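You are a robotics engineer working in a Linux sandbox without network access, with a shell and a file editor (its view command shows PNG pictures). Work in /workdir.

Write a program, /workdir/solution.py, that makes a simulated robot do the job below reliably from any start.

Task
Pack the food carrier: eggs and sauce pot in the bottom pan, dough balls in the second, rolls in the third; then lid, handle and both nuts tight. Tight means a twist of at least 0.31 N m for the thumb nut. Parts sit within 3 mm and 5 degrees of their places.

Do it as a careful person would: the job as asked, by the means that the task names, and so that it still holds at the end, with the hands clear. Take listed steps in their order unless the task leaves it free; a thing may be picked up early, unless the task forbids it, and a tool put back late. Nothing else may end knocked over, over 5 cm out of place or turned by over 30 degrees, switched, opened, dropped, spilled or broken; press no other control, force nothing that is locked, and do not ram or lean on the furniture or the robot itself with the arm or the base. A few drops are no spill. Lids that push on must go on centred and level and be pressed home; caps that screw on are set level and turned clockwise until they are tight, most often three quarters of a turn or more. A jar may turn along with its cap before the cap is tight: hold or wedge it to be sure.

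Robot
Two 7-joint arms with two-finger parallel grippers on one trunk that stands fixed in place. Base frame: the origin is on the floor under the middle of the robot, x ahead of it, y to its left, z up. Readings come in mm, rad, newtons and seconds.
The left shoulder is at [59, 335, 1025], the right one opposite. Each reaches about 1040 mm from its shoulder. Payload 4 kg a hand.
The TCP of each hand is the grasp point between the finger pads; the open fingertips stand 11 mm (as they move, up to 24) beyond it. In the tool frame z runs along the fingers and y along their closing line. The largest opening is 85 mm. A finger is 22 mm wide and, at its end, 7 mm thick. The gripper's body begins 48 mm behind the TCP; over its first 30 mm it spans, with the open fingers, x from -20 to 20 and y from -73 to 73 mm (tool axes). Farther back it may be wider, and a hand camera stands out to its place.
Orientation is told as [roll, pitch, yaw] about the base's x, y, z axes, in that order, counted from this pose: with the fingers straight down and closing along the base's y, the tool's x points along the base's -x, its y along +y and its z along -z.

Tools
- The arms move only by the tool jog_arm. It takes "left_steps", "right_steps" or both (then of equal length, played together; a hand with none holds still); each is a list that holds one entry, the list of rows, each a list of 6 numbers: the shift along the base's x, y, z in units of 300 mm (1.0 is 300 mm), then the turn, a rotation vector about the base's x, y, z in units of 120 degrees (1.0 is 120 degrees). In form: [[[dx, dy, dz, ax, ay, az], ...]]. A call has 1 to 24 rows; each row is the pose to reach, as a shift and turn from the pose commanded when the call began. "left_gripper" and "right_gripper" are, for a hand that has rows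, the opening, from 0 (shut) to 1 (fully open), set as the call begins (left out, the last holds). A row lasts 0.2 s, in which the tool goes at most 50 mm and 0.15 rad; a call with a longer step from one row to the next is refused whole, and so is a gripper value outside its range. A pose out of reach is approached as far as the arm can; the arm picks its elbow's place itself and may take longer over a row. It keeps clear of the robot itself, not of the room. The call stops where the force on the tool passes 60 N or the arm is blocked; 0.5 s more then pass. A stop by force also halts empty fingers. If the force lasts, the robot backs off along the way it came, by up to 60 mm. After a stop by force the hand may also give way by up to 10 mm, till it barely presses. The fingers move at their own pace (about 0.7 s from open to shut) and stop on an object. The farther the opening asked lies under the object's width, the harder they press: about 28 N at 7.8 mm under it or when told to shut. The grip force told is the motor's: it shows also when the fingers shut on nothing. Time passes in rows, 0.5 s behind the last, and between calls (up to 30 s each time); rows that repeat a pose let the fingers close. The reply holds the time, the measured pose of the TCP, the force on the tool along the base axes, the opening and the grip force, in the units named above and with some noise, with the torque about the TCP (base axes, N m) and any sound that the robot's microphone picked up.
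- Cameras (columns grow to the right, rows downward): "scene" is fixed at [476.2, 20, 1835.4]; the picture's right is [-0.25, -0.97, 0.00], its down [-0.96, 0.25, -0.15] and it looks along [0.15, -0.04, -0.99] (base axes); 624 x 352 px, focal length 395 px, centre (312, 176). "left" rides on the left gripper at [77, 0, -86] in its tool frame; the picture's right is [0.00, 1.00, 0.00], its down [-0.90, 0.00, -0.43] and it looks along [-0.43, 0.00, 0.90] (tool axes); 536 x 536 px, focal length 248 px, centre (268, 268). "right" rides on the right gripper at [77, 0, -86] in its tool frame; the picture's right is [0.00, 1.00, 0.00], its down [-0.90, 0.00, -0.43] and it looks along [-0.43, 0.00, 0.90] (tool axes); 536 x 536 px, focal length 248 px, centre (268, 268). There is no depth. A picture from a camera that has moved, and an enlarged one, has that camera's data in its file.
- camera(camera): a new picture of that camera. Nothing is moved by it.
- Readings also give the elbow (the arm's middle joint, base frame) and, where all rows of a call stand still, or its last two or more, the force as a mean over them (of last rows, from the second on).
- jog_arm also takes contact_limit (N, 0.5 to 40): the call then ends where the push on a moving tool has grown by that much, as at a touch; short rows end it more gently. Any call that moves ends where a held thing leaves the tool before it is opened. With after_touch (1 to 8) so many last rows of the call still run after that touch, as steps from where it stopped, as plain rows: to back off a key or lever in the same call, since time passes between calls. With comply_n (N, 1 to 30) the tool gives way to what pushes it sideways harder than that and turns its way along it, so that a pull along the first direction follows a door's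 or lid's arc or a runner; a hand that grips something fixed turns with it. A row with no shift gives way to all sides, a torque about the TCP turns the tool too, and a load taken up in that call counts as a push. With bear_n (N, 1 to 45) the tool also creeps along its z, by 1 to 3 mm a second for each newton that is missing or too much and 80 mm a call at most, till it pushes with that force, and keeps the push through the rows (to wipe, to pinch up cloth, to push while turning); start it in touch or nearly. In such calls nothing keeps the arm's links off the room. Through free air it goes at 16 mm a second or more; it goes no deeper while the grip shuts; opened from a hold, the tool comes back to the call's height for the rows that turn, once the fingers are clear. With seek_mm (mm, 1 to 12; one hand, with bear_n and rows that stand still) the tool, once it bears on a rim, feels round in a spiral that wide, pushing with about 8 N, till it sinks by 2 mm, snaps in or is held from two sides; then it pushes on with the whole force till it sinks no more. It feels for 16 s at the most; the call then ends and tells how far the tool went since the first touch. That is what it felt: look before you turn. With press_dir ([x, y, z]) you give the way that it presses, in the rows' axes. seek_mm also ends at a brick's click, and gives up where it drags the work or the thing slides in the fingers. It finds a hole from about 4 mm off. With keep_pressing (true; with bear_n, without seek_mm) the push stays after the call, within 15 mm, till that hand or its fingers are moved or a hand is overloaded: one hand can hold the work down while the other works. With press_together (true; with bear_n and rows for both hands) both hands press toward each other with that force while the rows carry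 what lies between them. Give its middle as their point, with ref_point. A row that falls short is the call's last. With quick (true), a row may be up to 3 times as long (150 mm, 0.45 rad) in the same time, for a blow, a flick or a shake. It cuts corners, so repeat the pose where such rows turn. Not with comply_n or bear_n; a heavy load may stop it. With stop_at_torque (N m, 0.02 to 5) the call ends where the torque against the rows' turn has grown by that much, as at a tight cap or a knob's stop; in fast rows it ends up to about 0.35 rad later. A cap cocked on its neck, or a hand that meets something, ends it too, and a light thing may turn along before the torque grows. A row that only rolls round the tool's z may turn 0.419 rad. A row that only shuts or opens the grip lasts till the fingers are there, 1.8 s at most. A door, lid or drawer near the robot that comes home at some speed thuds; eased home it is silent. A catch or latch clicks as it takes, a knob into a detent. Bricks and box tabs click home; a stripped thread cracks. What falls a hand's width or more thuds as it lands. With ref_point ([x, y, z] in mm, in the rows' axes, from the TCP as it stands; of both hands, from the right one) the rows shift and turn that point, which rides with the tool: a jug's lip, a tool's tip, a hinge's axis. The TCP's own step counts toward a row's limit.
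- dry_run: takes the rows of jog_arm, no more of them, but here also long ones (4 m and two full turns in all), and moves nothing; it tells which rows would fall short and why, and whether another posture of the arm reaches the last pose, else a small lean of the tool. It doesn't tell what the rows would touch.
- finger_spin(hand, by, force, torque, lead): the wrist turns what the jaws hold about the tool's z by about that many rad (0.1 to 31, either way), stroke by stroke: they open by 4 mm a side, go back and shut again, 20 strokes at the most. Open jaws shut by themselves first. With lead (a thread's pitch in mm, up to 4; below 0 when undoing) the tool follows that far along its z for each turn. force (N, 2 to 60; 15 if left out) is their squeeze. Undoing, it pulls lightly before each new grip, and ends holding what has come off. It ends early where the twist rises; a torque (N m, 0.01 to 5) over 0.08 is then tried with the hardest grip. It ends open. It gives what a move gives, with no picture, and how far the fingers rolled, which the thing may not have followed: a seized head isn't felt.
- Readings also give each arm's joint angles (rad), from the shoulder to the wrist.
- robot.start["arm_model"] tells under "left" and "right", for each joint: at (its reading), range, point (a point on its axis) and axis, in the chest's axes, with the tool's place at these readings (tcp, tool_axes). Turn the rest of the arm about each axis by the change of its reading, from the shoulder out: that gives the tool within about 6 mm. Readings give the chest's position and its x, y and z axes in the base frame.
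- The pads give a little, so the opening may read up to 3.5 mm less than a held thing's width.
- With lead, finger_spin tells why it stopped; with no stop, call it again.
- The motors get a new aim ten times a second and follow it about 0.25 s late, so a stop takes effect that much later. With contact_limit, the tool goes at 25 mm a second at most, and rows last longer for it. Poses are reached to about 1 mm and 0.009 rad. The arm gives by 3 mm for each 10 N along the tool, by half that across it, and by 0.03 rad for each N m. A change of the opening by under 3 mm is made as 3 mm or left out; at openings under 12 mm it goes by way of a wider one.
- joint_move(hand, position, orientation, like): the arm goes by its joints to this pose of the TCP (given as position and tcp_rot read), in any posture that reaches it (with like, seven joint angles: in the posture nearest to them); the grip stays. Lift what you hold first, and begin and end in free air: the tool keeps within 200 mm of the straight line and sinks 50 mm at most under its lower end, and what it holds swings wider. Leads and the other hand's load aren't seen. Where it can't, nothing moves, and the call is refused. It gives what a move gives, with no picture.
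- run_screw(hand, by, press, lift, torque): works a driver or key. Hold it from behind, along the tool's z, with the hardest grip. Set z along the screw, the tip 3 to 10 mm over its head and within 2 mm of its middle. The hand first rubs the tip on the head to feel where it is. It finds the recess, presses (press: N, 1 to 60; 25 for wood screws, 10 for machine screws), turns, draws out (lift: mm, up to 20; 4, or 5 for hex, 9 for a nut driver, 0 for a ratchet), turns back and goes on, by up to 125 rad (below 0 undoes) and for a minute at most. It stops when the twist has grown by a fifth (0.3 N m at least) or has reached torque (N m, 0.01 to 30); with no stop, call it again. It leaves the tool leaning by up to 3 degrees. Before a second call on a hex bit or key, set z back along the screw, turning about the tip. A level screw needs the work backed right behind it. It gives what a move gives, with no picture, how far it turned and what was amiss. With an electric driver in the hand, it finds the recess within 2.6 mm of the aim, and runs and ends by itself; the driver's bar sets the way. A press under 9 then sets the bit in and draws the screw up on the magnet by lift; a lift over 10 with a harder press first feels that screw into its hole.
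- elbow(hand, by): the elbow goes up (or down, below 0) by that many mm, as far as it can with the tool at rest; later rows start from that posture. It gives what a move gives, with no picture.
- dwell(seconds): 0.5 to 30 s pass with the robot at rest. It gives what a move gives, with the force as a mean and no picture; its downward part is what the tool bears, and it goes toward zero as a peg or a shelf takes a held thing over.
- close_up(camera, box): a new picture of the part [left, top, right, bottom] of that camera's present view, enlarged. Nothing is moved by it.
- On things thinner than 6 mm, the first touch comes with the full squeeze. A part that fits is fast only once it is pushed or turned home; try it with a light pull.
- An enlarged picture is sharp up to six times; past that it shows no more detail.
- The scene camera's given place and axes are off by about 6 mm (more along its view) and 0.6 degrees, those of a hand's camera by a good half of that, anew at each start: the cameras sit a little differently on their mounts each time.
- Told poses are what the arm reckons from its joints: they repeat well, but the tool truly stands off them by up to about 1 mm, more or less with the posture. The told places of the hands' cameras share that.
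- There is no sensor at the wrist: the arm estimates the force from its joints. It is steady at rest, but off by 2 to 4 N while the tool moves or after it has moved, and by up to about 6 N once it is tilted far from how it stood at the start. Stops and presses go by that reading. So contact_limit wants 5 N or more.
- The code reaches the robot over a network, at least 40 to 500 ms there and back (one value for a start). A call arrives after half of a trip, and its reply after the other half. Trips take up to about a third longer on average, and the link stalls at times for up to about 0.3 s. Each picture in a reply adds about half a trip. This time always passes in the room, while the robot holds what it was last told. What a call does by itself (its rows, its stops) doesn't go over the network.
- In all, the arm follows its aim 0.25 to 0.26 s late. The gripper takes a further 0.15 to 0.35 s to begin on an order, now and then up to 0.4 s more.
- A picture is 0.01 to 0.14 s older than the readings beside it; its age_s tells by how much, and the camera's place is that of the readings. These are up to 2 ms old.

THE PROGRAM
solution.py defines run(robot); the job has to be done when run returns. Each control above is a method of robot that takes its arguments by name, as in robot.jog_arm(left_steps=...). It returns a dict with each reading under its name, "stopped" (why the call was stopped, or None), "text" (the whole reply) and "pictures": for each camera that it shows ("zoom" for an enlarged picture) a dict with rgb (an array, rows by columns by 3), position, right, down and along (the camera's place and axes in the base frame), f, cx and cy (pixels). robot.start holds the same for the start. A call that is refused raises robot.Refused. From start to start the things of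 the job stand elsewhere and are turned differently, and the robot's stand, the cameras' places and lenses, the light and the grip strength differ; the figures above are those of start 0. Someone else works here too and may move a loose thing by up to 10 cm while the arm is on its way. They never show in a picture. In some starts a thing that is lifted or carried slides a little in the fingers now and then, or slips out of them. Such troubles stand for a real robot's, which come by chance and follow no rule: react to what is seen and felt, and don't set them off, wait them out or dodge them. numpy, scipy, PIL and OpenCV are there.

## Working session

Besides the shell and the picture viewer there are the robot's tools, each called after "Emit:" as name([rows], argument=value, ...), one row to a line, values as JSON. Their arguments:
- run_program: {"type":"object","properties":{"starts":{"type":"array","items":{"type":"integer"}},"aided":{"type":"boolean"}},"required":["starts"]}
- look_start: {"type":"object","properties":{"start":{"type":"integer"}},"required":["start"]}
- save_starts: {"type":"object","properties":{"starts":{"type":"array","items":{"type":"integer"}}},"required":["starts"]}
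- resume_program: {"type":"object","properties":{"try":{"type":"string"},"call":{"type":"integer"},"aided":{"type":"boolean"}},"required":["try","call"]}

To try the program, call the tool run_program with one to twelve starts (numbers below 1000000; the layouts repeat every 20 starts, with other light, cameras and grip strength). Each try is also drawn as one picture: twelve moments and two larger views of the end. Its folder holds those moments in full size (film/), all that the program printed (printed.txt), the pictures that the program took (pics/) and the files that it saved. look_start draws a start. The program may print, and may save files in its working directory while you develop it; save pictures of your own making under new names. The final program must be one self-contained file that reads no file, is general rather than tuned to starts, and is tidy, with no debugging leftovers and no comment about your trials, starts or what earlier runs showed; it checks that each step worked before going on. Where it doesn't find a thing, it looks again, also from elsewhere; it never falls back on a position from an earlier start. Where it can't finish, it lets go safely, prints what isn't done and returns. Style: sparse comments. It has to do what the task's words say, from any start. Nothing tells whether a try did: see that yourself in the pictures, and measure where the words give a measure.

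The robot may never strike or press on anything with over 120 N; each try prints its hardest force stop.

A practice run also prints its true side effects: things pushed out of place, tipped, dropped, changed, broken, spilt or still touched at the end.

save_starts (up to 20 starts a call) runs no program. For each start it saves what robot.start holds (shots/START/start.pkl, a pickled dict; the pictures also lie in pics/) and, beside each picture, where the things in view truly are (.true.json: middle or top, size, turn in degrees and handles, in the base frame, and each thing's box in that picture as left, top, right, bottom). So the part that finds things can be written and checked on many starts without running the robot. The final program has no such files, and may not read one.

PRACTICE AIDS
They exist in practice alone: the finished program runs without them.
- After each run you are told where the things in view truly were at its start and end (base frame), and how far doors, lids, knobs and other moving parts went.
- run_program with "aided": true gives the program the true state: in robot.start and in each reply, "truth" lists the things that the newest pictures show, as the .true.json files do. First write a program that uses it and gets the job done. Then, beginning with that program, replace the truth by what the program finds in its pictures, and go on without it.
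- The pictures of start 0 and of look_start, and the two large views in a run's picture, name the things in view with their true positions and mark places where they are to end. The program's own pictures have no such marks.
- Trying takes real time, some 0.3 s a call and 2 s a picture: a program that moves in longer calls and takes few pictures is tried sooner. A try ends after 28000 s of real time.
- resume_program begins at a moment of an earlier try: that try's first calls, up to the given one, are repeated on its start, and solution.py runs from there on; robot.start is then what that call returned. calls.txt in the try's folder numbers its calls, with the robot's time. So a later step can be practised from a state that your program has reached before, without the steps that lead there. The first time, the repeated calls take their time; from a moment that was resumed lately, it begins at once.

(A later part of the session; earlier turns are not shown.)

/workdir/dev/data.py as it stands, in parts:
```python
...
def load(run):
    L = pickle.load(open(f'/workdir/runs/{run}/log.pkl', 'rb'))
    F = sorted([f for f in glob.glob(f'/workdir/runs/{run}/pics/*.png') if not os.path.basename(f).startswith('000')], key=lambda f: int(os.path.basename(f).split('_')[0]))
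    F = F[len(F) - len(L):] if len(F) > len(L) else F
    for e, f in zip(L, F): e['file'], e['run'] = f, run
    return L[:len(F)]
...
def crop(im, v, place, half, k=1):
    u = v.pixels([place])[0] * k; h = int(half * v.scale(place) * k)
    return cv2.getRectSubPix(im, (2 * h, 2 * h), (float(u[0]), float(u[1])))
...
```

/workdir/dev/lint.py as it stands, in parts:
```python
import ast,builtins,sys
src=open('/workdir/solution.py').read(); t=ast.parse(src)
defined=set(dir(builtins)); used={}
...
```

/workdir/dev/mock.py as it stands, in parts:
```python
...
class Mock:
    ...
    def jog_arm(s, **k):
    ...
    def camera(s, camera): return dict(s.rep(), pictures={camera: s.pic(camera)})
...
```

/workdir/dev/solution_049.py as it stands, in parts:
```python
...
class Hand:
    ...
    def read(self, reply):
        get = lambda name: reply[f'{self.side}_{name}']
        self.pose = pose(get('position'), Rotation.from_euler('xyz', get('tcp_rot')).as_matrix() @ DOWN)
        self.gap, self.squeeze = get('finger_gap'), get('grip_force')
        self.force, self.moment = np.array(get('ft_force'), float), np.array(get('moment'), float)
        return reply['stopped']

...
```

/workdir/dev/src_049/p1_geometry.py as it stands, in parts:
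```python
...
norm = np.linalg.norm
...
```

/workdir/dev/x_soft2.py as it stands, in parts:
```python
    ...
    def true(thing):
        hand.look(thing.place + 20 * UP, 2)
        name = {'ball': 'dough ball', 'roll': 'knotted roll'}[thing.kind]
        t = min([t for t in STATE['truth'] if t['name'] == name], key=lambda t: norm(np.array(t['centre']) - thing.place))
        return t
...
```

Emit:
run_program(starts=[412,413,414,415,416,417,418,419,420,421,422,425])

```text
start 412: the program ran to its end; ended at 1153 s after 629 calls; force stops 0; side effects: none; picture: runs/049_start412/film.png
truly, at the start (base frame, mm): stacking pan middle [629.0, 305.0, 757.0], turned -90.0 degrees; stacking pan middle [799.0, 305.0, 757.0], turned -90.0 degrees; boiled egg middle [594.0, -113.0, 748.0], turned -88.0 degrees; boiled egg middle [594.0, -198.0, 748.0], turned -88.0 degrees; sauce pot middle [594.0, -280.0, 747.0], turned -90.0 degrees; dough ball middle [678.0, -107.0, 745.0], turned -84.0 degrees; dough ball middle [678.0, -182.0, 745.0], turned -84.0 degrees; dough ball middle [678.0, -257.0, 745.0], turned -84.0 degrees; knotted roll middle [674.0, -345.0, 748.0], turned -90.0 degrees; knotted roll middle [764.0, -345.0, 748.0], turned -90.0 degrees; carrier lid middle [804.0, -175.0, 742.0], turned -90.0 degrees; carrier handle middle [744.0, 450.0, 763.0], turned 0.0 degrees; thumb nut middle [614.0, 140.0, 736.0], turned -90.0 degrees; thumb nut middle [614.0, 75.0, 736.0], turned -90.0 degrees; carrier parts board middle [714.0, 40.0, 725.0], turned -90.0 degrees; bottom pan middle [789.0, 40.0, 839.0], turned -90.0 degrees
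truly, at the end (base frame, mm): stacking pan middle [790.0, 39.0, 871.0], turned -90.0 degrees; stacking pan middle [790.0, 39.0, 818.0], turned -90.0 degrees; carrier lid middle [791.0, 40.0, 908.0], turned -96.0 degrees; carrier handle middle [789.0, 40.0, 937.0], turned -90.0 degrees; thumb nut middle [790.0, 123.0, 937.0], turned -79.0 degrees; thumb nut middle [789.0, -43.0, 937.0], turned -117.0 degrees; carrier parts board middle [714.0, 40.0, 725.0], turned -90.0 degrees; bottom pan middle [790.0, 40.0, 839.0], turned -90.0 degrees
The carrier is packed.

start 413: the program ran to its end; ended at 1143 s after 606 calls; force stops 0; side effects: none; picture: runs/049_start413/film.png
truly, at the start (base frame, mm): stacking pan middle [629.0, 305.0, 757.0], turned -90.0 degrees; stacking pan middle [799.0, 305.0, 757.0], turned -90.0 degrees; boiled egg middle [594.0, -113.0, 748.0], turned -88.0 degrees; boiled egg middle [594.0, -198.0, 748.0], turned -88.0 degrees; sauce pot middle [594.0, -280.0, 747.0], turned -90.0 degrees; dough ball middle [678.0, -107.0, 745.0], turned -84.0 degrees; dough ball middle [678.0, -182.0, 745.0], turned -84.0 degrees; dough ball middle [678.0, -257.0, 745.0], turned -84.0 degrees; knotted roll middle [674.0, -345.0, 748.0], turned -90.0 degrees; knotted roll middle [764.0, -345.0, 748.0], turned -90.0 degrees; carrier lid middle [804.0, -175.0, 742.0], turned -90.0 degrees; carrier handle middle [744.0, 450.0, 763.0], turned 0.0 degrees; thumb nut middle [614.0, 140.0, 736.0], turned -90.0 degrees; thumb nut middle [614.0, 75.0, 736.0], turned -90.0 degrees; carrier parts board middle [714.0, 40.0, 725.0], turned -90.0 degrees
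truly, at the end (base frame, mm): stacking pan middle [790.0, 39.0, 871.0], turned -90.0 degrees; stacking pan middle [790.0, 39.0, 818.0], turned -90.0 degrees; carrier lid middle [790.0, 40.0, 908.0], turned -89.0 degrees; carrier handle middle [789.0, 40.0, 937.0], turned -90.0 degrees; thumb nut middle [790.0, 122.0, 937.0], turned -90.0 degrees; thumb nut middle [789.0, -44.0, 937.0], turned -112.0 degrees; carrier parts board middle [714.0, 40.0, 725.0], turned -90.0 degrees; bottom pan middle [789.0, 39.0, 839.0], turned -90.0 degrees
The carrier is packed.

start 414: the program ran to its end; ended at 1017 s after 601 calls; force stops 0; side effects: none; picture: runs/049_start414/film.png
truly, at the start (base frame, mm): stacking pan middle [629.0, 305.0, 757.0], turned -90.0 degrees; stacking pan middle [799.0, 305.0, 757.0], turned -90.0 degrees; boiled egg middle [594.0, -113.0, 748.0], turned -88.0 degrees; boiled egg middle [594.0, -198.0, 748.0], turned -88.0 degrees; sauce pot middle [594.0, -280.0, 747.0], turned -90.0 degrees; dough ball middle [678.0, -107.0, 745.0], turned -84.0 degrees; dough ball middle [678.0, -182.0, 745.0], turned -84.0 degrees; dough ball middle [678.0, -257.0, 745.0], turned -84.0 degrees; knotted roll middle [674.0, -345.0, 748.0], turned -90.0 degrees; knotted roll middle [764.0, -345.0, 748.0], turned -90.0 degrees; carrier lid middle [804.0, -175.0, 742.0], turned -90.0 degrees; carrier handle middle [744.0, 450.0, 763.0], turned 0.0 degrees; thumb nut middle [614.0, 140.0, 736.0], turned -90.0 degrees; thumb nut middle [614.0, 75.0, 736.0], turned -90.0 degrees; carrier parts board middle [714.0, 40.0, 725.0], turned -90.0 degrees; bottom pan middle [789.0, 40.0, 839.0], turned -90.0 degrees
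truly, at the end (base frame, mm): stacking pan middle [789.0, 39.0, 871.0], turned -91.0 degrees; stacking pan middle [789.0, 38.0, 818.0], turned -91.0 degrees; carrier lid middle [789.0, 40.0, 908.0], turned -89.0 degrees; carrier handle middle [789.0, 40.0, 937.0], turned -91.0 degrees; thumb nut middle [791.0, 122.0, 937.0], turned -111.0 degrees; thumb nut middle [788.0, -44.0, 937.0], turned -123.0 degrees; carrier parts board middle [714.0, 40.0, 725.0], turned -90.0 degrees; bottom pan middle [789.0, 39.0, 839.0], turned -91.0 degrees
The carrier is packed.

start 415: the program ran to its end; ended at 1086 s after 579 calls; force stops 0; side effects: none; picture: runs/049_start415/film.png
truly, at the start (base frame, mm): stacking pan middle [629.0, 305.0, 757.0], turned -90.0 degrees; stacking pan middle [799.0, 305.0, 757.0], turned -90.0 degrees; boiled egg middle [594.0, -113.0, 748.0], turned -88.0 degrees; boiled egg middle [594.0, -198.0, 748.0], turned -88.0 degrees; sauce pot middle [594.0, -280.0, 747.0], turned -90.0 degrees; dough ball middle [678.0, -107.0, 745.0], turned -84.0 degrees; dough ball middle [678.0, -182.0, 745.0], turned -84.0 degrees; dough ball middle [678.0, -257.0, 745.0], turned -84.0 degrees; knotted roll middle [674.0, -345.0, 748.0], turned -90.0 degrees; knotted roll middle [764.0, -345.0, 748.0], turned -90.0 degrees; carrier lid middle [804.0, -175.0, 742.0], turned -90.0 degrees; carrier handle middle [744.0, 450.0, 763.0], turned 0.0 degrees; thumb nut middle [614.0, 140.0, 736.0], turned -90.0 degrees; thumb nut middle [614.0, 75.0, 736.0], turned -90.0 degrees; carrier parts board middle [714.0, 40.0, 725.0], turned -90.0 degrees; bottom pan middle [789.0, 40.0, 839.0], turned -90.0 degrees
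truly, at the end (base frame, mm): stacking pan middle [789.0, 38.0, 871.0], turned -91.0 degrees; stacking pan middle [788.0, 37.0, 818.0], turned -92.0 degrees; carrier lid middle [790.0, 39.0, 908.0], turned -93.0 degrees; carrier handle middle [789.0, 39.0, 937.0], turned -92.0 degrees; thumb nut middle [791.0, 121.0, 937.0], turned -104.0 degrees; thumb nut middle [786.0, -45.0, 937.0], turned -123.0 degrees; carrier parts board middle [714.0, 40.0, 725.0], turned -90.0 degrees; bottom pan middle [789.0, 38.0, 839.0], turned -92.0 degrees
The carrier is packed.

start 416: the program ran to its end; ended at 1030 s after 595 calls; force stops 0; side effects: none; picture: runs/049_start416/film.png
truly, at the start (base frame, mm): stacking pan middle [629.0, 305.0, 757.0], turned -90.0 degrees; stacking pan middle [799.0, 305.0, 757.0], turned -90.0 degrees; boiled egg middle [594.0, -113.0, 748.0], turned -88.0 degrees; boiled egg middle [594.0, -198.0, 748.0], turned -88.0 degrees; sauce pot middle [594.0, -280.0, 747.0], turned -90.0 degrees; dough ball middle [678.0, -107.0, 745.0], turned -84.0 degrees; dough ball middle [678.0, -182.0, 745.0], turned -84.0 degrees; dough ball middle [678.0, -257.0, 745.0], turned -84.0 degrees; knotted roll middle [674.0, -345.0, 748.0], turned -90.0 degrees; knotted roll middle [764.0, -345.0, 748.0], turned -90.0 degrees; carrier lid middle [804.0, -175.0, 742.0], turned -90.0 degrees; carrier handle middle [744.0, 450.0, 763.0], turned 0.0 degrees; thumb nut middle [614.0, 140.0, 736.0], turned -90.0 degrees; thumb nut middle [614.0, 75.0, 736.0], turned -90.0 degrees; carrier parts board middle [714.0, 40.0, 725.0], turned -90.0 degrees; bottom pan middle [789.0, 40.0, 839.0], turned -90.0 degrees
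truly, at the end (base frame, mm): stacking pan middle [790.0, 39.0, 871.0], turned -90.0 degrees; stacking pan middle [790.0, 39.0, 818.0], turned -90.0 degrees; carrier lid middle [790.0, 40.0, 908.0], turned -90.0 degrees; carrier handle middle [790.0, 40.0, 937.0], turned -90.0 degrees; thumb nut middle [790.0, 122.0, 937.0], turned -91.0 degrees; thumb nut middle [789.0, -44.0, 937.0], turned -115.0 degrees; carrier parts board middle [714.0, 40.0, 725.0], turned -90.0 degrees; bottom pan middle [790.0, 39.0, 839.0], turned -90.0 degrees
The carrier is packed.

start 417: the program ran to its end; ended at 1194 s after 606 calls; force stops 0; side effects: none; picture: runs/049_start417/film.png
truly, at the start (base frame, mm): stacking pan middle [629.0, 305.0, 757.0], turned -90.0 degrees; stacking pan middle [799.0, 305.0, 757.0], turned -90.0 degrees; boiled egg middle [594.0, -113.0, 748.0], turned -88.0 degrees; boiled egg middle [594.0, -198.0, 748.0], turned -88.0 degrees; sauce pot middle [594.0, -280.0, 747.0], turned -90.0 degrees; dough ball middle [678.0, -107.0, 745.0], turned -84.0 degrees; dough ball middle [678.0, -182.0, 745.0], turned -84.0 degrees; dough ball middle [678.0, -257.0, 745.0], turned -84.0 degrees; knotted roll middle [674.0, -345.0, 748.0], turned -90.0 degrees; knotted roll middle [764.0, -345.0, 748.0], turned -90.0 degrees; carrier lid middle [804.0, -175.0, 742.0], turned -90.0 degrees; carrier handle middle [744.0, 450.0, 763.0], turned 0.0 degrees; thumb nut middle [614.0, 140.0, 736.0], turned -90.0 degrees; thumb nut middle [614.0, 75.0, 736.0], turned -90.0 degrees; carrier parts board middle [714.0, 40.0, 725.0], turned -90.0 degrees; bottom pan middle [789.0, 40.0, 839.0], turned -90.0 degrees
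truly, at the end (base frame, mm): stacking pan middle [790.0, 40.0, 871.0], turned -90.0 degrees; stacking pan middle [790.0, 39.0, 818.0], turned -90.0 degrees; carrier lid middle [791.0, 40.0, 908.0], turned -89.0 degrees; carrier handle middle [790.0, 40.0, 937.0], turned -90.0 degrees; thumb nut middle [790.0, 122.0, 937.0], turned -93.0 degrees; thumb nut middle [789.0, -44.0, 937.0], turned 180.0 degrees; carrier parts board middle [714.0, 40.0, 725.0], turned -90.0 degrees; bottom pan middle [789.0, 39.0, 839.0], turned -90.0 degrees
The carrier is packed.

start 418: the program ran to its end; ended at 1143 s after 614 calls; force stops 0; side effects: none; picture: runs/049_start418/film.png
truly, at the start (base frame, mm): stacking pan middle [629.0, 305.0, 757.0], turned -90.0 degrees; stacking pan middle [799.0, 305.0, 757.0], turned -90.0 degrees; boiled egg middle [594.0, -113.0, 748.0], turned -88.0 degrees; boiled egg middle [594.0, -198.0, 748.0], turned -88.0 degrees; sauce pot middle [594.0, -280.0, 747.0], turned -90.0 degrees; dough ball middle [678.0, -107.0, 745.0], turned -84.0 degrees; dough ball middle [678.0, -182.0, 745.0], turned -84.0 degrees; dough ball middle [678.0, -257.0, 745.0], turned -84.0 degrees; knotted roll middle [674.0, -345.0, 748.0], turned -90.0 degrees; knotted roll middle [764.0, -345.0, 748.0], turned -90.0 degrees; carrier lid middle [804.0, -175.0, 742.0], turned -90.0 degrees; carrier handle middle [744.0, 450.0, 763.0], turned 0.0 degrees; thumb nut middle [614.0, 140.0, 736.0], turned -90.0 degrees; thumb nut middle [614.0, 75.0, 736.0], turned -90.0 degrees
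truly, at the end (base frame, mm): stacking pan middle [789.0, 38.0, 871.0], turned -91.0 degrees; stacking pan middle [788.0, 38.0, 818.0], turned -92.0 degrees; carrier lid middle [790.0, 38.0, 908.0], turned -90.0 degrees; carrier handle middle [789.0, 40.0, 937.0], turned -92.0 degrees; thumb nut middle [790.0, 122.0, 937.0], turned -110.0 degrees; thumb nut middle [787.0, -44.0, 937.0], turned -127.0 degrees; carrier parts board middle [714.0, 40.0, 725.0], turned -90.0 degrees; bottom pan middle [789.0, 39.0, 839.0], turned -91.0 degrees
The carrier is packed.

start 419: the program ran to its end; ended at 1064 s after 599 calls; force stops 0; side effects: none; picture: runs/049_start419/film.png
truly, at the start (base frame, mm): stacking pan middle [629.0, 305.0, 757.0], turned -90.0 degrees; stacking pan middle [799.0, 305.0, 757.0], turned -90.0 degrees; boiled egg middle [594.0, -113.0, 748.0], turned -88.0 degrees; boiled egg middle [594.0, -198.0, 748.0], turned -88.0 degrees; sauce pot middle [594.0, -280.0, 747.0], turned -90.0 degrees; dough ball middle [678.0, -107.0, 745.0], turned -84.0 degrees; dough ball middle [678.0, -182.0, 745.0], turned -84.0 degrees; dough ball middle [678.0, -257.0, 745.0], turned -84.0 degrees; knotted roll middle [674.0, -345.0, 748.0], turned -90.0 degrees; knotted roll middle [764.0, -345.0, 748.0], turned -90.0 degrees; carrier lid middle [804.0, -175.0, 742.0], turned -90.0 degrees; carrier handle middle [744.0, 450.0, 763.0], turned 0.0 degrees; thumb nut middle [614.0, 140.0, 736.0], turned -90.0 degrees; thumb nut middle [614.0, 75.0, 736.0], turned -90.0 degrees; carrier parts board middle [714.0, 40.0, 725.0], turned -90.0 degrees; bottom pan middle [789.0, 40.0, 839.0], turned -90.0 degrees
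truly, at the end (base frame, mm): stacking pan middle [789.0, 39.0, 871.0], turned -90.0 degrees; stacking pan middle [790.0, 39.0, 818.0], turned -90.0 degrees; carrier lid middle [790.0, 40.0, 908.0], turned -92.0 degrees; carrier handle middle [789.0, 40.0, 937.0], turned -90.0 degrees; thumb nut middle [789.0, 122.0, 937.0], turned -93.0 degrees; thumb nut middle [789.0, -44.0, 937.0], turned -108.0 degrees; carrier parts board middle [714.0, 40.0, 725.0], turned -90.0 degrees; bottom pan middle [789.0, 39.0, 839.0], turned -90.0 degrees
The carrier is packed.

start 420: the program ran to its end; ended at 1149 s after 583 calls; force stops 0; side effects: none; picture: runs/049_start420/film.png
truly, at the start (base frame, mm): stacking pan middle [629.0, 305.0, 757.0], turned -90.0 degrees; stacking pan middle [799.0, 305.0, 757.0], turned -90.0 degrees; boiled egg middle [594.0, -113.0, 748.0], turned -88.0 degrees; boiled egg middle [594.0, -198.0, 748.0], turned -88.0 degrees; sauce pot middle [594.0, -280.0, 747.0], turned -90.0 degrees; dough ball middle [678.0, -107.0, 745.0], turned -84.0 degrees; dough ball middle [678.0, -182.0, 745.0], turned -84.0 degrees; dough ball middle [678.0, -257.0, 745.0], turned -84.0 degrees; knotted roll middle [674.0, -345.0, 748.0], turned -90.0 degrees; knotted roll middle [764.0, -345.0, 748.0], turned -90.0 degrees; carrier lid middle [804.0, -175.0, 742.0], turned -90.0 degrees; carrier handle middle [744.0, 450.0, 763.0], turned 0.0 degrees; thumb nut middle [614.0, 140.0, 736.0], turned -90.0 degrees; thumb nut middle [614.0, 75.0, 736.0], turned -90.0 degrees; carrier parts board middle [714.0, 40.0, 725.0], turned -90.0 degrees
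truly, at the end (base frame, mm): stacking pan middle [790.0, 38.0, 871.0], turned -90.0 degrees; stacking pan middle [790.0, 39.0, 818.0], turned -90.0 degrees; carrier lid middle [790.0, 39.0, 908.0], turned -89.0 degrees; carrier handle middle [790.0, 39.0, 937.0], turned -91.0 degrees; thumb nut middle [790.0, 122.0, 937.0], turned -93.0 degrees; thumb nut middle [789.0, -44.0, 937.0], turned -111.0 degrees; carrier parts board middle [714.0, 40.0, 725.0], turned -90.0 degrees; bottom pan middle [789.0, 39.0, 839.0], turned -90.0 degrees
The carrier is packed.

start 421: the program ran to its end; ended at 1096 s after 680 calls; force stops 0; side effects: none; picture: runs/049_start421/film.png
truly, at the start (base frame, mm): stacking pan middle [629.0, 305.0, 757.0], turned -90.0 degrees; stacking pan middle [799.0, 305.0, 757.0], turned -90.0 degrees; boiled egg middle [594.0, -113.0, 748.0], turned -88.0 degrees; boiled egg middle [594.0, -198.0, 748.0], turned -88.0 degrees; sauce pot middle [594.0, -280.0, 747.0], turned -90.0 degrees; dough ball middle [678.0, -107.0, 745.0], turned -84.0 degrees; dough ball middle [678.0, -182.0, 745.0], turned -84.0 degrees; dough ball middle [678.0, -257.0, 745.0], turned -84.0 degrees; knotted roll middle [674.0, -345.0, 748.0], turned -90.0 degrees; knotted roll middle [764.0, -345.0, 748.0], turned -90.0 degrees; carrier lid middle [804.0, -175.0, 742.0], turned -90.0 degrees; carrier handle middle [744.0, 450.0, 763.0], turned 0.0 degrees; thumb nut middle [614.0, 140.0, 736.0], turned -90.0 degrees; thumb nut middle [614.0, 75.0, 736.0], turned -90.0 degrees; carrier parts board middle [714.0, 40.0, 725.0], turned -90.0 degrees
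truly, at the end (base frame, mm): stacking pan middle [790.0, 39.0, 871.0], turned -90.0 degrees; stacking pan middle [790.0, 39.0, 818.0], turned -90.0 degrees; carrier lid middle [791.0, 39.0, 908.0], turned -88.0 degrees; carrier handle middle [789.0, 40.0, 937.0], turned -91.0 degrees; thumb nut middle [789.0, 122.0, 937.0], turned -86.0 degrees; thumb nut middle [788.0, -44.0, 937.0], turned -160.0 degrees; carrier parts board middle [714.0, 40.0, 725.0], turned -90.0 degrees; bottom pan middle [789.0, 39.0, 839.0], turned -90.0 degrees
third pan: the pan slipped out; trying again
The carrier is packed.

start 422: the program ran to its end; ended at 1014 s after 570 calls; force stops 0; side effects: none; picture: runs/049_start422/film.png
truly, at the start (base frame, mm): stacking pan middle [629.0, 305.0, 757.0], turned -90.0 degrees; stacking pan middle [799.0, 305.0, 757.0], turned -90.0 degrees; boiled egg middle [594.0, -113.0, 748.0], turned -88.0 degrees; boiled egg middle [594.0, -198.0, 748.0], turned -88.0 degrees; sauce pot middle [594.0, -280.0, 747.0], turned -90.0 degrees; dough ball middle [678.0, -107.0, 745.0], turned -84.0 degrees; dough ball middle [678.0, -182.0, 745.0], turned -84.0 degrees; dough ball middle [678.0, -257.0, 745.0], turned -84.0 degrees; knotted roll middle [674.0, -345.0, 748.0], turned -90.0 degrees; knotted roll middle [764.0, -345.0, 748.0], turned -90.0 degrees; carrier lid middle [804.0, -175.0, 742.0], turned -90.0 degrees; carrier handle middle [744.0, 450.0, 763.0], turned 0.0 degrees; thumb nut middle [614.0, 140.0, 736.0], turned -90.0 degrees; thumb nut middle [614.0, 75.0, 736.0], turned -90.0 degrees; carrier parts board middle [714.0, 40.0, 725.0], turned -90.0 degrees; bottom pan middle [789.0, 40.0,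 839.0], turned -90.0 degrees
truly, at the end (base frame, mm): stacking pan middle [789.0, 38.0, 871.0], turned -91.0 degrees; stacking pan middle [789.0, 38.0, 818.0], turned -91.0 degrees; carrier lid middle [790.0, 39.0, 908.0], turned -92.0 degrees; carrier handle middle [789.0, 39.0, 937.0], turned -91.0 degrees; thumb nut middle [790.0, 122.0, 937.0], turned -87.0 degrees; thumb nut middle [787.0, -44.0, 937.0], turned -113.0 degrees; carrier parts board middle [714.0, 40.0, 725.0], turned -90.0 degrees; bottom pan middle [789.0, 39.0, 839.0], turned -91.0 degrees
The carrier is packed.

start 425: the program ran to its end; ended at 976 s after 603 calls; force stops 0; side effects: none; picture: runs/049_start425/film.png
truly, at the start (base frame, mm): stacking pan middle [629.0, 305.0, 757.0], turned -90.0 degrees; stacking pan middle [799.0, 305.0, 757.0], turned -90.0 degrees; boiled egg middle [594.0, -113.0, 748.0], turned -88.0 degrees; boiled egg middle [594.0, -198.0, 748.0], turned -88.0 degrees; sauce pot middle [594.0, -280.0, 747.0], turned -90.0 degrees; dough ball middle [678.0, -107.0, 745.0], turned -84.0 degrees; dough ball middle [678.0, -182.0, 745.0], turned -84.0 degrees; dough ball middle [678.0, -257.0, 745.0], turned -84.0 degrees; knotted roll middle [674.0, -345.0, 748.0], turned -90.0 degrees; knotted roll middle [764.0, -345.0, 748.0], turned -90.0 degrees; carrier lid middle [804.0, -175.0, 742.0], turned -90.0 degrees; carrier handle middle [744.0, 450.0, 763.0], turned 0.0 degrees; thumb nut middle [614.0, 140.0, 736.0], turned -90.0 degrees; thumb nut middle [614.0, 75.0, 736.0], turned -90.0 degrees; carrier parts board middle [714.0, 40.0, 725.0], turned -90.0 degrees; bottom pan middle [789.0, 40.0, 839.0], turned -90.0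 degrees
truly, at the end (base frame, mm): stacking pan middle [790.0, 39.0, 871.0], turned -90.0 degrees; stacking pan middle [790.0, 38.0, 818.0], turned -90.0 degrees; carrier lid middle [790.0, 40.0, 908.0], turned -90.0 degrees; carrier handle middle [789.0, 40.0, 937.0], turned -91.0 degrees; thumb nut middle [790.0, 122.0, 937.0], turned -88.0 degrees; thumb nut middle [789.0, -44.0, 937.0], turned -112.0 degrees; carrier parts board middle [714.0, 40.0, 725.0], turned -90.0 degrees; bottom pan middle [789.0, 39.0, 839.0], turned -90.0 degrees
second pan: the pan slipped out; trying again
The carrier is packed.
```

```bash
cd /workdir; ls runs/049_start421; ls runs/049_start421/pics | head -20; ls runs/049_start421/pics | wc -l; head -c 1500 runs/049_start421/calls.txt; cat dev/mont.py; cat dev/t_packed.py | head -40
```

```text
calls.txt
film
film.png
pics
printed.txt
solution.py
000_left.json
000_left.png
000_right.json
000_right.png
000_scene.json
000_scene.png
007_left.json
007_left.png
008_right.json
008_right.png
011_right.json
011_right.png
012_zoom.json
012_zoom.png
013_zoom.json
013_zoom.png
016_right.json
016_right.png
018_right.json
018_right.png
412
1 9.7 s joint_move
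2 18.7 s joint_move
3 20.6 s jog_arm
4 22.4 s jog_arm
5 22.5 s camera
6 22.7 s camera
7 32.0 s jog_arm
8 32.1 s camera
9 32.3 s close_up
10 32.5 s close_up
11 40.5 s jog_arm
12 40.6 s camera
13 42.3 s jog_arm
14 42.4 s camera
15 43.3 s jog_arm
16 44.9 s jog_arm
17 46.7 s jog_arm
18 47.9 s jog_arm
19 52.8 s jog_arm
20 52.9 s camera
21 54.1 s jog_arm
22 57.5 s jog_arm
23 58.8 s jog_arm
24 61.0 s jog_arm
25 62.9 s jog_arm
26 63.0 s camera
27 63.3 s close_up
28 68.0 s jog_arm
29 68.2 s camera
30 69.8 s jog_arm
31 69.9 s camera
32 70.8 s jog_arm
33 72.8 s jog_arm
34 74.5 s jog_arm
35 75.8 s jog_arm
36 81.5 s jog_arm
37 81.6 s camera
38 82.8 s jog_arm
39 86.0 s jog_arm
40 87.3 s jog_arm
41 89.3 s jog_arm
42 92.6 s jog_arm
43 92.7 s camera
44 93.0 s close_up
45 96.9 s jog_arm
46 97.0 s camera
47 98.5 s jog_arm
48 98.7 s camera
49 99.6 s jog_arm
50 101.6 s jog_arm
51 103.5 s jog_arm
52 104.8 s jog_arm
53 110.1 s jog_arm
54 110.2 s camera
55 111.4 s jog_arm
56 114.6 s jog_arm
57 115.9 s jog_arm
58 117.9 s jog_arm
59 120.4 s jog_arm
60 120.5 s camera
61 120.8 s close_up
62 124.0 s jog_arm
63 126.6 s jog_arm
64 126.7 s camera
65 126.9 s close_up
66 127.1 s close_up
67 131.2 s jog_arm
68 131.3 s camera
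69 133.1 s jog_arm
70 133.2 s camera
71 134.1 s jog_arm
72 136.1 s jog_arm
73 137.6 s jog_arm
74 138.8 s jog_arm
75 144.2 s jog_arm
76 144.3 s close_up
77 144.6 s camera
78 146.3 s jog_arm
79 146.4 s close_up
80 146.6 s camera
81 149.7 s jog_arm
82 149.8 s close_up
83 15import sys
from PIL import Image, ImageDraw
def mont(files, out, cols=3, size=None):
    ims=[Image.open(f).convert('RGB') for f in files]
    if size: ims=[im.resize((size, int(im.size[1]*size/im.size[0])), Image.LANCZOS) for im in ims]
    w=max(i.size[0] for i in ims); h=max(i.size[1] for i in ims)
    W=Image.new('RGB',(w*min(cols,len(ims)),h*((len(ims)+cols-1)//cols)))
    d=ImageDraw.Draw(W)
    for k,(im,f) in enumerate(zip(ims,files)):
        W.paste(im,((k%cols)*w,(k//cols)*h)); d.text(((k%cols)*w+3,(k//cols)*h+3),f.split('/')[-1],fill=(0,255,0))
    W.save(out)
if __name__=='__main__':
    mont(sys.argv[4:], sys.argv[1], int(sys.argv[2]), int(sys.argv[3]) or None)
exec(open('/workdir/dev/data.py').read())
ims=[]
for run in sys.argv[1:]:
    L=load(run)
    for i,e in enumerate(L):
        if 'look_into_pan' in e['tag'] and e['zoom']:
            K=known(e); tier=sum(t.packed and t.kind=='pan' for t in K); car=[t for t in K if t.kind=='carrier'][0]
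            floor=car.pose@pose(floor_height(tier)*UP); v=view_of(e)
            tr=[t for t in truths(e) if t.kind in MENU[tier] and norm((t.place-floor[:3,3])[:2])<60 and abs(t.place[2]-floor[2,3])<20]
            found=find_packed_food(v,floor,MENU[tier]); out=[]
            im=None
            for t in tr:
                s,T=locate(v,t.kind,at_height(t.pose,floor[2,3]),9,TURNS.get(t.kind,(0,)))
                inside=carried(T,np.vstack([ring(k, 0, 12) for k in (0.4, 0.7)]) * FOOD[t.kind] + BODIES[t.kind][:, 2].mean() * UP)
                d=min([norm((f.place-t.place)[:2]) for f in found if f.kind==t.kind],default=99)
                out.append('%s q%.2f c%.2f d%.0f'%(t.kind[0],quality(v,OUTLINES[t.kind],T,True)[0],has_colour(t.kind,v.colour(inside)).mean(),d))
                im=draw(v,OUTLINES[t.kind],T,im)
            if len(tr)==len(MENU[tier]) or len(found)!=len(tr): print(run[-2:],e['n'],len(found),len(tr),' | '.join(out)); ims.append(im if im is not None else v.rgb)
sheet(ims,6,'packed.png',260)
```

View /workdir/runs/049_start421/film.png

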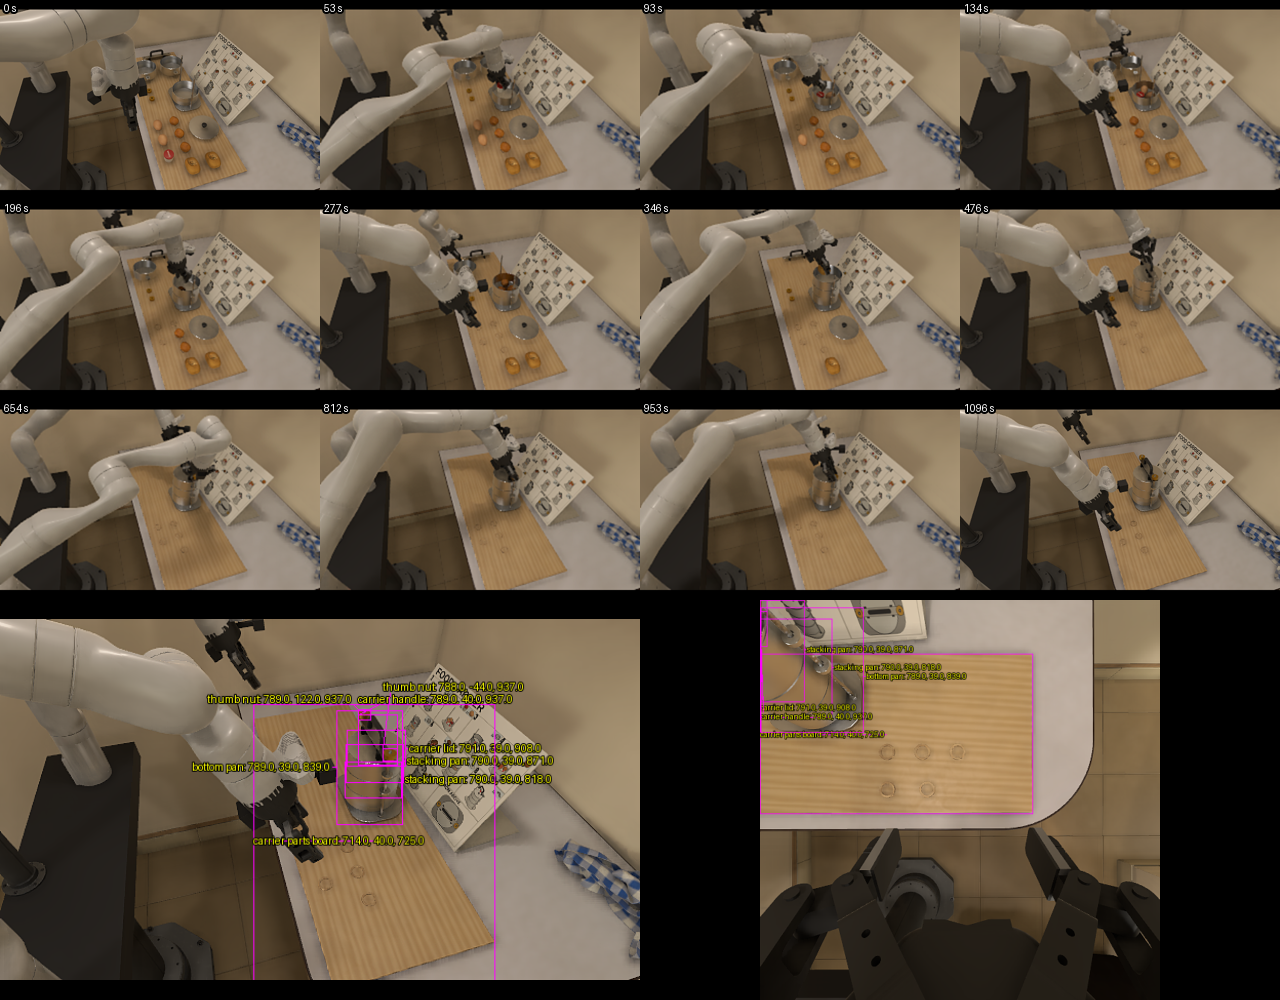

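```bash
cd /workdir; cat > /tmp/pans.py <<'EOF'
import glob, json, sys, numpy as np
from PIL import Image, ImageDraw
runs=sorted(glob.glob('/workdir/runs/%s_start*'%sys.argv[1]))
S=213
W=Image.new('RGB',(S*6,S*((len(runs)+1)//2))); d=ImageDraw.Draw(W)
for k,r in enumerate(runs):
    z=[]
    for f in sorted(glob.glob(r+'/pics/*_zoom.json')):
        j=json.load(open(f))
        ff=j.get('f') or j.get('focal_px') or j.get('focal')
        if ff is None: print(j); sys.exit()
        z.append((f,ff))
    # a tier's looks are separated by the rod pictures (zoom 4)
    groups=[[]]
    for f,ff in z:
        if abs(ff/248.2-2)<0.2: groups[-1].append(f)
        elif groups[-1]: groups.append([])
    groups=[g for g in groups if g]
    print(r[-3:],[len(g) for g in groups])
    for t,g in enumerate(groups[:3]):
        im=Image.open(g[-1].replace('.json','.png')).convert('RGB')
        w=im.size[0]; im=im.crop((w*.12,w*.12,w*.88,w*.88)).resize((S,S),Image.LANCZOS)
        x,y=((k%2)*3+t)*S,(k//2)*S
        W.paste(im,(x,y)); d.text((x+3,y+3),r[-3:]+' tier %d'%(t+1),fill=(0,255,0))
W.save('/workdir/tmp/pans_%s.png'%sys.argv[1])
EOF
python3 /tmp/pans.py 049; cat runs/049_start421/pics/012_zoom.json
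```

```text
412 [3, 3, 3]
413 [3, 3, 3]
414 [3, 3, 3]
415 [3, 3, 3]
416 [3, 3, 3]
417 [3, 3, 3]
418 [3, 3, 3]
419 [3, 3, 3]
420 [3, 3, 3]
421 [3, 3, 3]
422 [3, 3, 3]
425 [3, 3, 3]
{"position": [770.9, 30.5, 1088.6], "right": [0.4561, -0.89, -0.0002], "down": [-0.89, -0.4561, -0.0008], "along": [0.0007, 0.0005, -1.0], "f": 992.8, "cx": 771.6, "cy": 676.0, "age_s": 0.044}
```

View /workdir/tmp/pans_049.png

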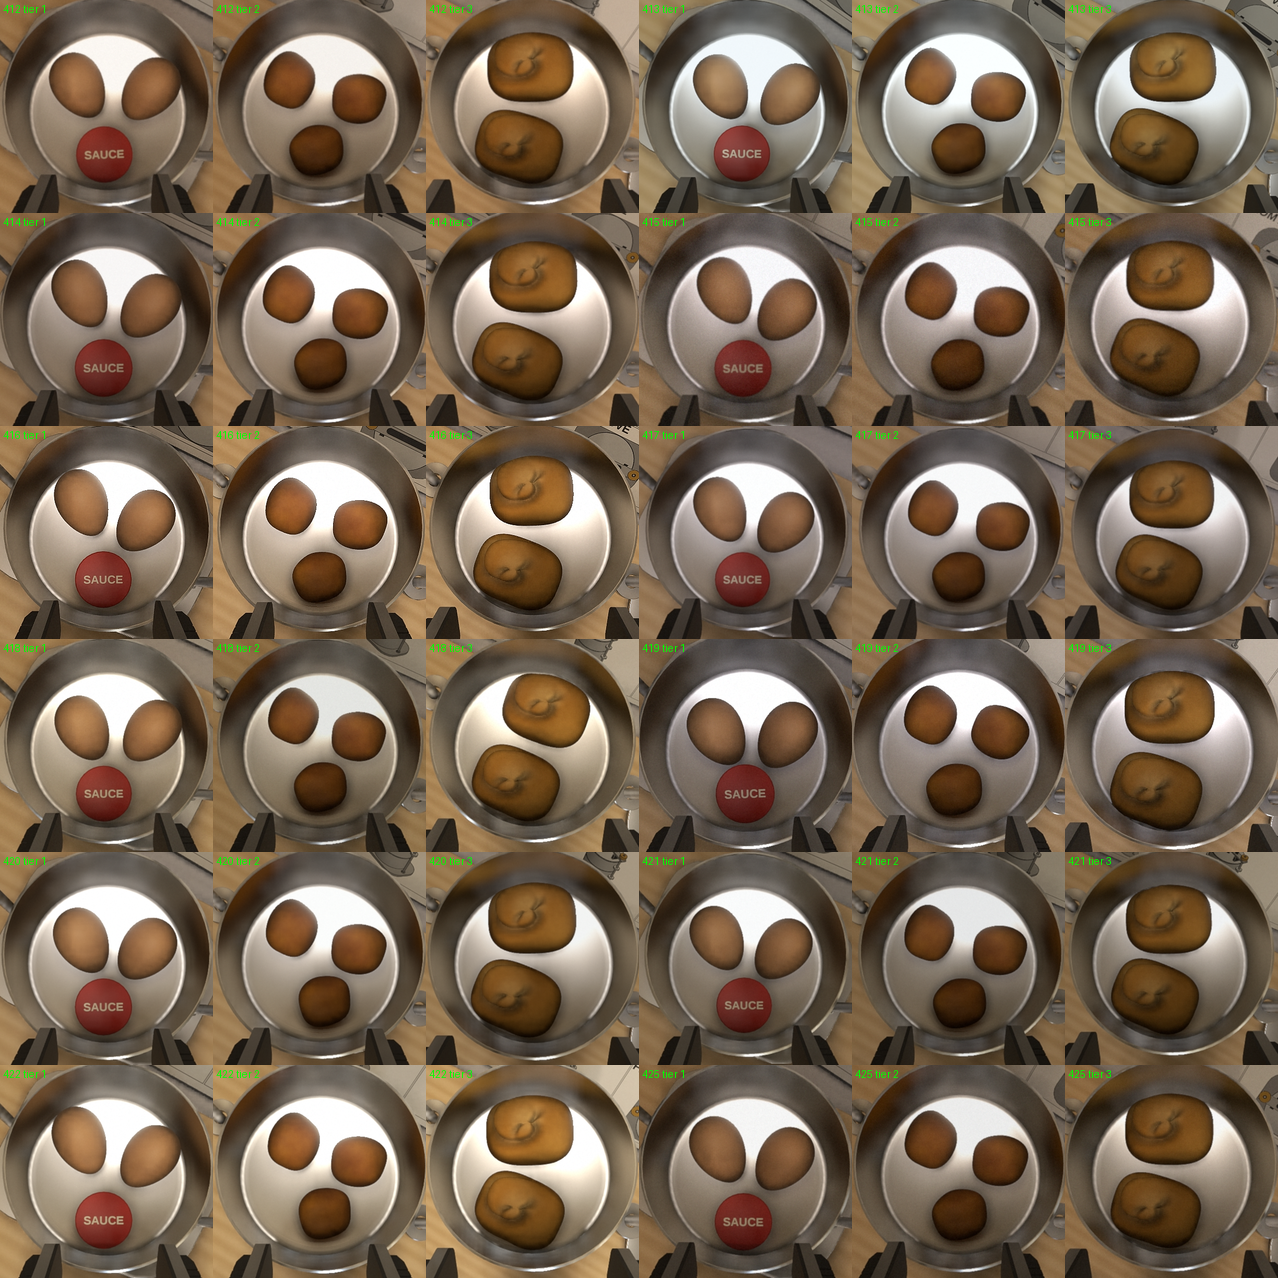

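```bash
cd /workdir; cat dev/x_twist.py; for s in 415 417 421 425; do echo $s; tail -14 runs/049_start$s/calls.txt | tr '\n' ';'; echo; done
```

```text
_stroke = Job.stroke
STROKES = {'left': [], 'right': []}


def _logged_stroke(self, hand):
    out = _stroke(self, hand)
    STROKES[hand.side].append('.fsS'[2 * out[0] + out[1]])
    if STROKES[hand.side][-2:] in (['S', 'S'], ['s', 'S'], ['S', 's']) or STROKES[hand.side][-5:] == ['s'] * 5:
        nut, got = self.nut_of(hand), []
        for limit in (0.5, 0.7, 1.0):
            self.take_nut(hand, STROKE / 2)
            left = hand.swing(nut.place, -45, stop_at_torque=limit)
            got.append((limit, round(45 + left) if left else None))
            if not left:
                break
        turned = self.see_nut(hand)
        self.take_nut(hand, STROKE / 2 * (1 if hand.side == 'right' else -1))
        print(hand.side, ''.join(STROKES[hand.side]), got, 'turned %.1f' % turned, 'grip', hand.squeeze)
    return out


Job.stroke = _logged_stroke
415
566 1058.4 s jog_arm;567 1061.2 s jog_arm;568 1061.5 s close_up;569 1063.6 s jog_arm;570 1068.8 s jog_arm;571 1070.2 s jog_arm;572 1071.6 s jog_arm;573 1073.3 s jog_arm;574 1074.9 s jog_arm;575 1076.6 s jog_arm;576 1077.6 s jog_arm;577 1078.5 s jog_arm;578 1081.9 s jog_arm;579 1086.1 s jog_arm;
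417
593 1168.1 s jog_arm;594 1171.2 s jog_arm;595 1172.6 s jog_arm;596 1175.3 s jog_arm;597 1177.4 s jog_arm;598 1177.7 s close_up;599 1179.6 s jog_arm;600 1180.8 s jog_arm;601 1182.4 s jog_arm;602 1184.2 s jog_arm;603 1185.2 s jog_arm;604 1186.3 s jog_arm;605 1190.0 s jog_arm;606 1193.8 s jog_arm;
421
667 1074.1 s jog_arm;668 1076.3 s jog_arm;669 1076.4 s close_up;670 1077.9 s jog_arm;671 1080.7 s jog_arm;672 1081.9 s jog_arm;673 1083.1 s jog_arm;674 1084.3 s jog_arm;675 1085.8 s jog_arm;676 1087.2 s jog_arm;677 1088.0 s jog_arm;678 1088.8 s jog_arm;679 1092.3 s jog_arm;680 1096.1 s jog_arm;
425
590 953.9 s jog_arm;591 956.4 s jog_arm;592 956.5 s close_up;593 958.2 s jog_arm;594 960.9 s jog_arm;595 962.1 s jog_arm;596 963.2 s jog_arm;597 964.2 s jog_arm;598 965.6 s jog_arm;599 966.9 s jog_arm;600 967.7 s jog_arm;601 968.4 s jog_arm;602 972.0 s jog_arm;603 975.5 s jog_arm;
```

```bash
cd /workdir; cat > solution.py <<'EOF'
import numpy as np
def things(robot, cam):
    T = robot.camera(camera=cam)['truth']
    return T if isinstance(T, list) else T['things']
def yaw(t):
    return t.get('turn_deg', t.get('turn', t.get('yaw_deg', t.get('yaw'))))
def run(robot):
    T = things(robot, 'scene')
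    print({k: v for k, v in [t for t in T if 'nut' in t['name']][0].items()})
    for t in T:
        print(t['name'], t['centre'], yaw(t), t.get('tilt'))
    for side in ('left', 'right'):
        r = robot.jog_arm(**{side + '_steps': [[[0] * 6] * 3]})
        near = lambda p: min([t for t in things(robot, side) if 'nut' in t['name']], key=lambda t: np.linalg.norm(np.subtract(t['centre'], p)))
        nut = near(r[side + '_position'])
        c, y0 = np.array(nut['centre']), yaw(nut)
        twist = lambda r: r[side + '_moment'][2] + np.cross(np.subtract(r[side + '_position'], c) / 1000, r[side + '_ft_force'])[2]
        m0, out = twist(r), []
        print(side, 'gap', r[side + '_finger_gap'], 'grip', r[side + '_grip_force'], 'twist at rest %.2f' % m0)
        for k in range(9):
            ref = (c - r[side + '_position']).tolist()
            r = robot.jog_arm(ref_point=ref, **{side + '_steps': [[[0, 0, 0, 0, 0, -2 / 120]] * 4]})
            out.append('%d: %.2f Nm, nut %s' % (2 * k + 2, twist(r), round(yaw(near(c)) - y0, 1)))
        print('  ', ' | '.join(out))
        robot.jog_arm(**{side + '_steps': [[[0] * 6]], side + '_gripper': 38 / 85})
        robot.jog_arm(**{side + '_steps': [[[0] * 6] * 3], side + '_gripper': 0})
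EOF
python3 - <<'EOF'
import json,glob
f=sorted(glob.glob('/workdir/shots/0/pics/*.true.json')+glob.glob('/workdir/shots/0/*.true.json'))[0]
j=json.load(open(f)); j=j if isinstance(j,list) else j['things']; print(j[0])
EOF
```

```text
{'name': 'stacking pan', 'centre': [629.0, 305.0, 757.0], 'size': [193.0, 140.0, 58.0], 'yaw': -90.0, 'tilt': 0, 'foot_top_z': [728.0, 786.0], 'box': [285, 230, 402, 319]}
```

Emit:
resume_program(try="049_start415", call=573, aided=true)

```text
start 415: the program ran to its end; ended at 1119 s after 45 calls; force stops 0; side effects: carrier nut is still touched; carrier nut is still touched; picture: runs/050_start415/film.png
truly, at the start (base frame, mm): stacking pan middle [629.0, 305.0, 757.0], turned -90.0 degrees; stacking pan middle [799.0, 305.0, 757.0], turned -90.0 degrees; boiled egg middle [594.0, -113.0, 748.0], turned -88.0 degrees; boiled egg middle [594.0, -198.0, 748.0], turned -88.0 degrees; sauce pot middle [594.0, -280.0, 747.0], turned -90.0 degrees; dough ball middle [678.0, -107.0, 745.0], turned -84.0 degrees; dough ball middle [678.0, -182.0, 745.0], turned -84.0 degrees; dough ball middle [678.0, -257.0, 745.0], turned -84.0 degrees; knotted roll middle [674.0, -345.0, 748.0], turned -90.0 degrees; knotted roll middle [764.0, -345.0, 748.0], turned -90.0 degrees; carrier lid middle [804.0, -175.0, 742.0], turned -90.0 degrees; carrier handle middle [744.0, 450.0, 763.0], turned 0.0 degrees; thumb nut middle [614.0, 140.0, 736.0], turned -90.0 degrees; thumb nut middle [614.0, 75.0, 736.0], turned -90.0 degrees; carrier parts board middle [714.0, 40.0, 725.0], turned -90.0 degrees; bottom pan middle [789.0, 40.0, 839.0], turned -90.0 degrees
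truly, at the end (base frame, mm): stacking pan middle [789.0, 38.0, 871.0], turned -91.0 degrees; stacking pan middle [788.0, 37.0, 818.0], turned -92.0 degrees; carrier lid middle [789.0, 38.0, 908.0], turned -93.0 degrees; carrier handle middle [789.0, 39.0, 937.0], turned -92.0 degrees; thumb nut middle [790.0, 121.0, 937.0], turned -104.0 degrees; thumb nut middle [786.0, -45.0, 937.0], turned -122.0 degrees; bottom pan middle [788.0, 38.0, 839.0], turned -92.0 degrees; food carrier leaflet middle [992.0, 80.0, 853.0], turned -90.0 degrees; carrier parts board middle [714.0, 40.0, 725.0], turned -90.0 degrees
{'name': 'thumb nut', 'centre': [791.0, 121.0, 937.0], 'size': [30.0, 30.0, 16.0], 'yaw': -104.0, 'tilt': 0, 'foot_top_z': [929.0, 945.0]}
stacking pan [789.0, 38.0, 871.0] -91.0 0
stacking pan [788.0, 37.0, 818.0] -92.0 0
boiled egg [809.0, 14.0, 759.0] 166.0 22
boiled egg [803.0, 63.0, 759.0] -128.0 24
sauce pot [755.0, 25.0, 759.0] -64.0 0
dough ball [757.0, 25.0, 808.0] -71.0 27
dough ball [811.0, 12.0, 808.0] -97.0 27
dough ball [801.0, 70.0, 808.0] -26.0 27
knotted roll [820.0, 53.0, 866.0] -66.0 0
knotted roll [757.0, 36.0, 866.0] -87.0 0
carrier lid [790.0, 39.0, 908.0] -93.0 0
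carrier handle [789.0, 39.0, 937.0] -92.0 0
thumb nut [791.0, 121.0, 937.0] -104.0 0
thumb nut [786.0, -45.0, 937.0] -123.0 0
bottom pan [789.0, 38.0, 839.0] -92.0 0
carrier parts board [714.0, 40.0, 725.0] -90.0 0
left gap 38.4 grip 0.1 twist at rest 0.19
   2: 0.18 Nm, nut 0.0 | 4: 0.14 Nm, nut 0.0 | 6: 0.15 Nm, nut 0.0 | 8: -0.06 Nm, nut 0.0 | 10: 0.19 Nm, nut 0.0 | 12: 0.02 Nm, nut 0.0 | 14: 0.06 Nm, nut 0.0 | 16: 0.07 Nm, nut 0.0 | 18: 0.15 Nm, nut 0.0
right gap 37.6 grip 0.0 twist at rest -0.03
   2: 0.08 Nm, nut 0.0 | 4: -0.06 Nm, nut 0.0 | 6: 0.04 Nm, nut 0.0 | 8: 0.10 Nm, nut 0.0 | 10: -0.07 Nm, nut 0.0 | 12: 0.05 Nm, nut 0.0 | 14: 0.06 Nm, nut 1.0 | 16: 0.08 Nm, nut 1.0 | 18: 0.12 Nm, nut 1.0
```

```bash
cd /workdir; cmp dev/solution_049.py runs/049_start415/solution.py && echo "saved final matches the tried one"; python3 - <<'EOF'
s=open('/workdir/solution.py').read()
a=s.index("    print({k: v"); b=s.index("    for side in ('left', 'right'):")
s=s[:a]+"""    print([(t['name'], t['centre'], yaw(t), t['tilt']) for t in T if any(w in t['name'] for w in ('pan', 'lid', 'handle', 'nut'))])
    for side in ('left', 'right'):
        robot.jog_arm(**{side + '_steps': [[[0] * 6] * 3], side + '_gripper': 0})
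"""+s[b:]
open('/workdir/solution.py','w').write(s)
EOF
cp solution.py dev/x_measure.py; cat solution.py
```

```text
saved final matches the tried one
import numpy as np
def things(robot, cam):
    T = robot.camera(camera=cam)['truth']
    return T if isinstance(T, list) else T['things']
def yaw(t):
    return t.get('turn_deg', t.get('turn', t.get('yaw_deg', t.get('yaw'))))
def run(robot):
    T = things(robot, 'scene')
    print([(t['name'], t['centre'], yaw(t), t['tilt']) for t in T if any(w in t['name'] for w in ('pan', 'lid', 'handle', 'nut'))])
    for side in ('left', 'right'):
        robot.jog_arm(**{side + '_steps': [[[0] * 6] * 3], side + '_gripper': 0})
    for side in ('left', 'right'):
        r = robot.jog_arm(**{side + '_steps': [[[0] * 6] * 3]})
        near = lambda p: min([t for t in things(robot, side) if 'nut' in t['name']], key=lambda t: np.linalg.norm(np.subtract(t['centre'], p)))
        nut = near(r[side + '_position'])
        c, y0 = np.array(nut['centre']), yaw(nut)
        twist = lambda r: r[side + '_moment'][2] + np.cross(np.subtract(r[side + '_position'], c) / 1000, r[side + '_ft_force'])[2]
        m0, out = twist(r), []
        print(side, 'gap', r[side + '_finger_gap'], 'grip', r[side + '_grip_force'], 'twist at rest %.2f' % m0)
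        for k in range(9):
            ref = (c - r[side + '_position']).tolist()
            r = robot.jog_arm(ref_point=ref, **{side + '_steps': [[[0, 0, 0, 0, 0, -2 / 120]] * 4]})
            out.append('%d: %.2f Nm, nut %s' % (2 * k + 2, twist(r), round(yaw(near(c)) - y0, 1)))
        print('  ', ' | '.join(out))
        robot.jog_arm(**{side + '_steps': [[[0] * 6]], side + '_gripper': 38 / 85})
        robot.jog_arm(**{side + '_steps': [[[0] * 6] * 3], side + '_gripper': 0})
```

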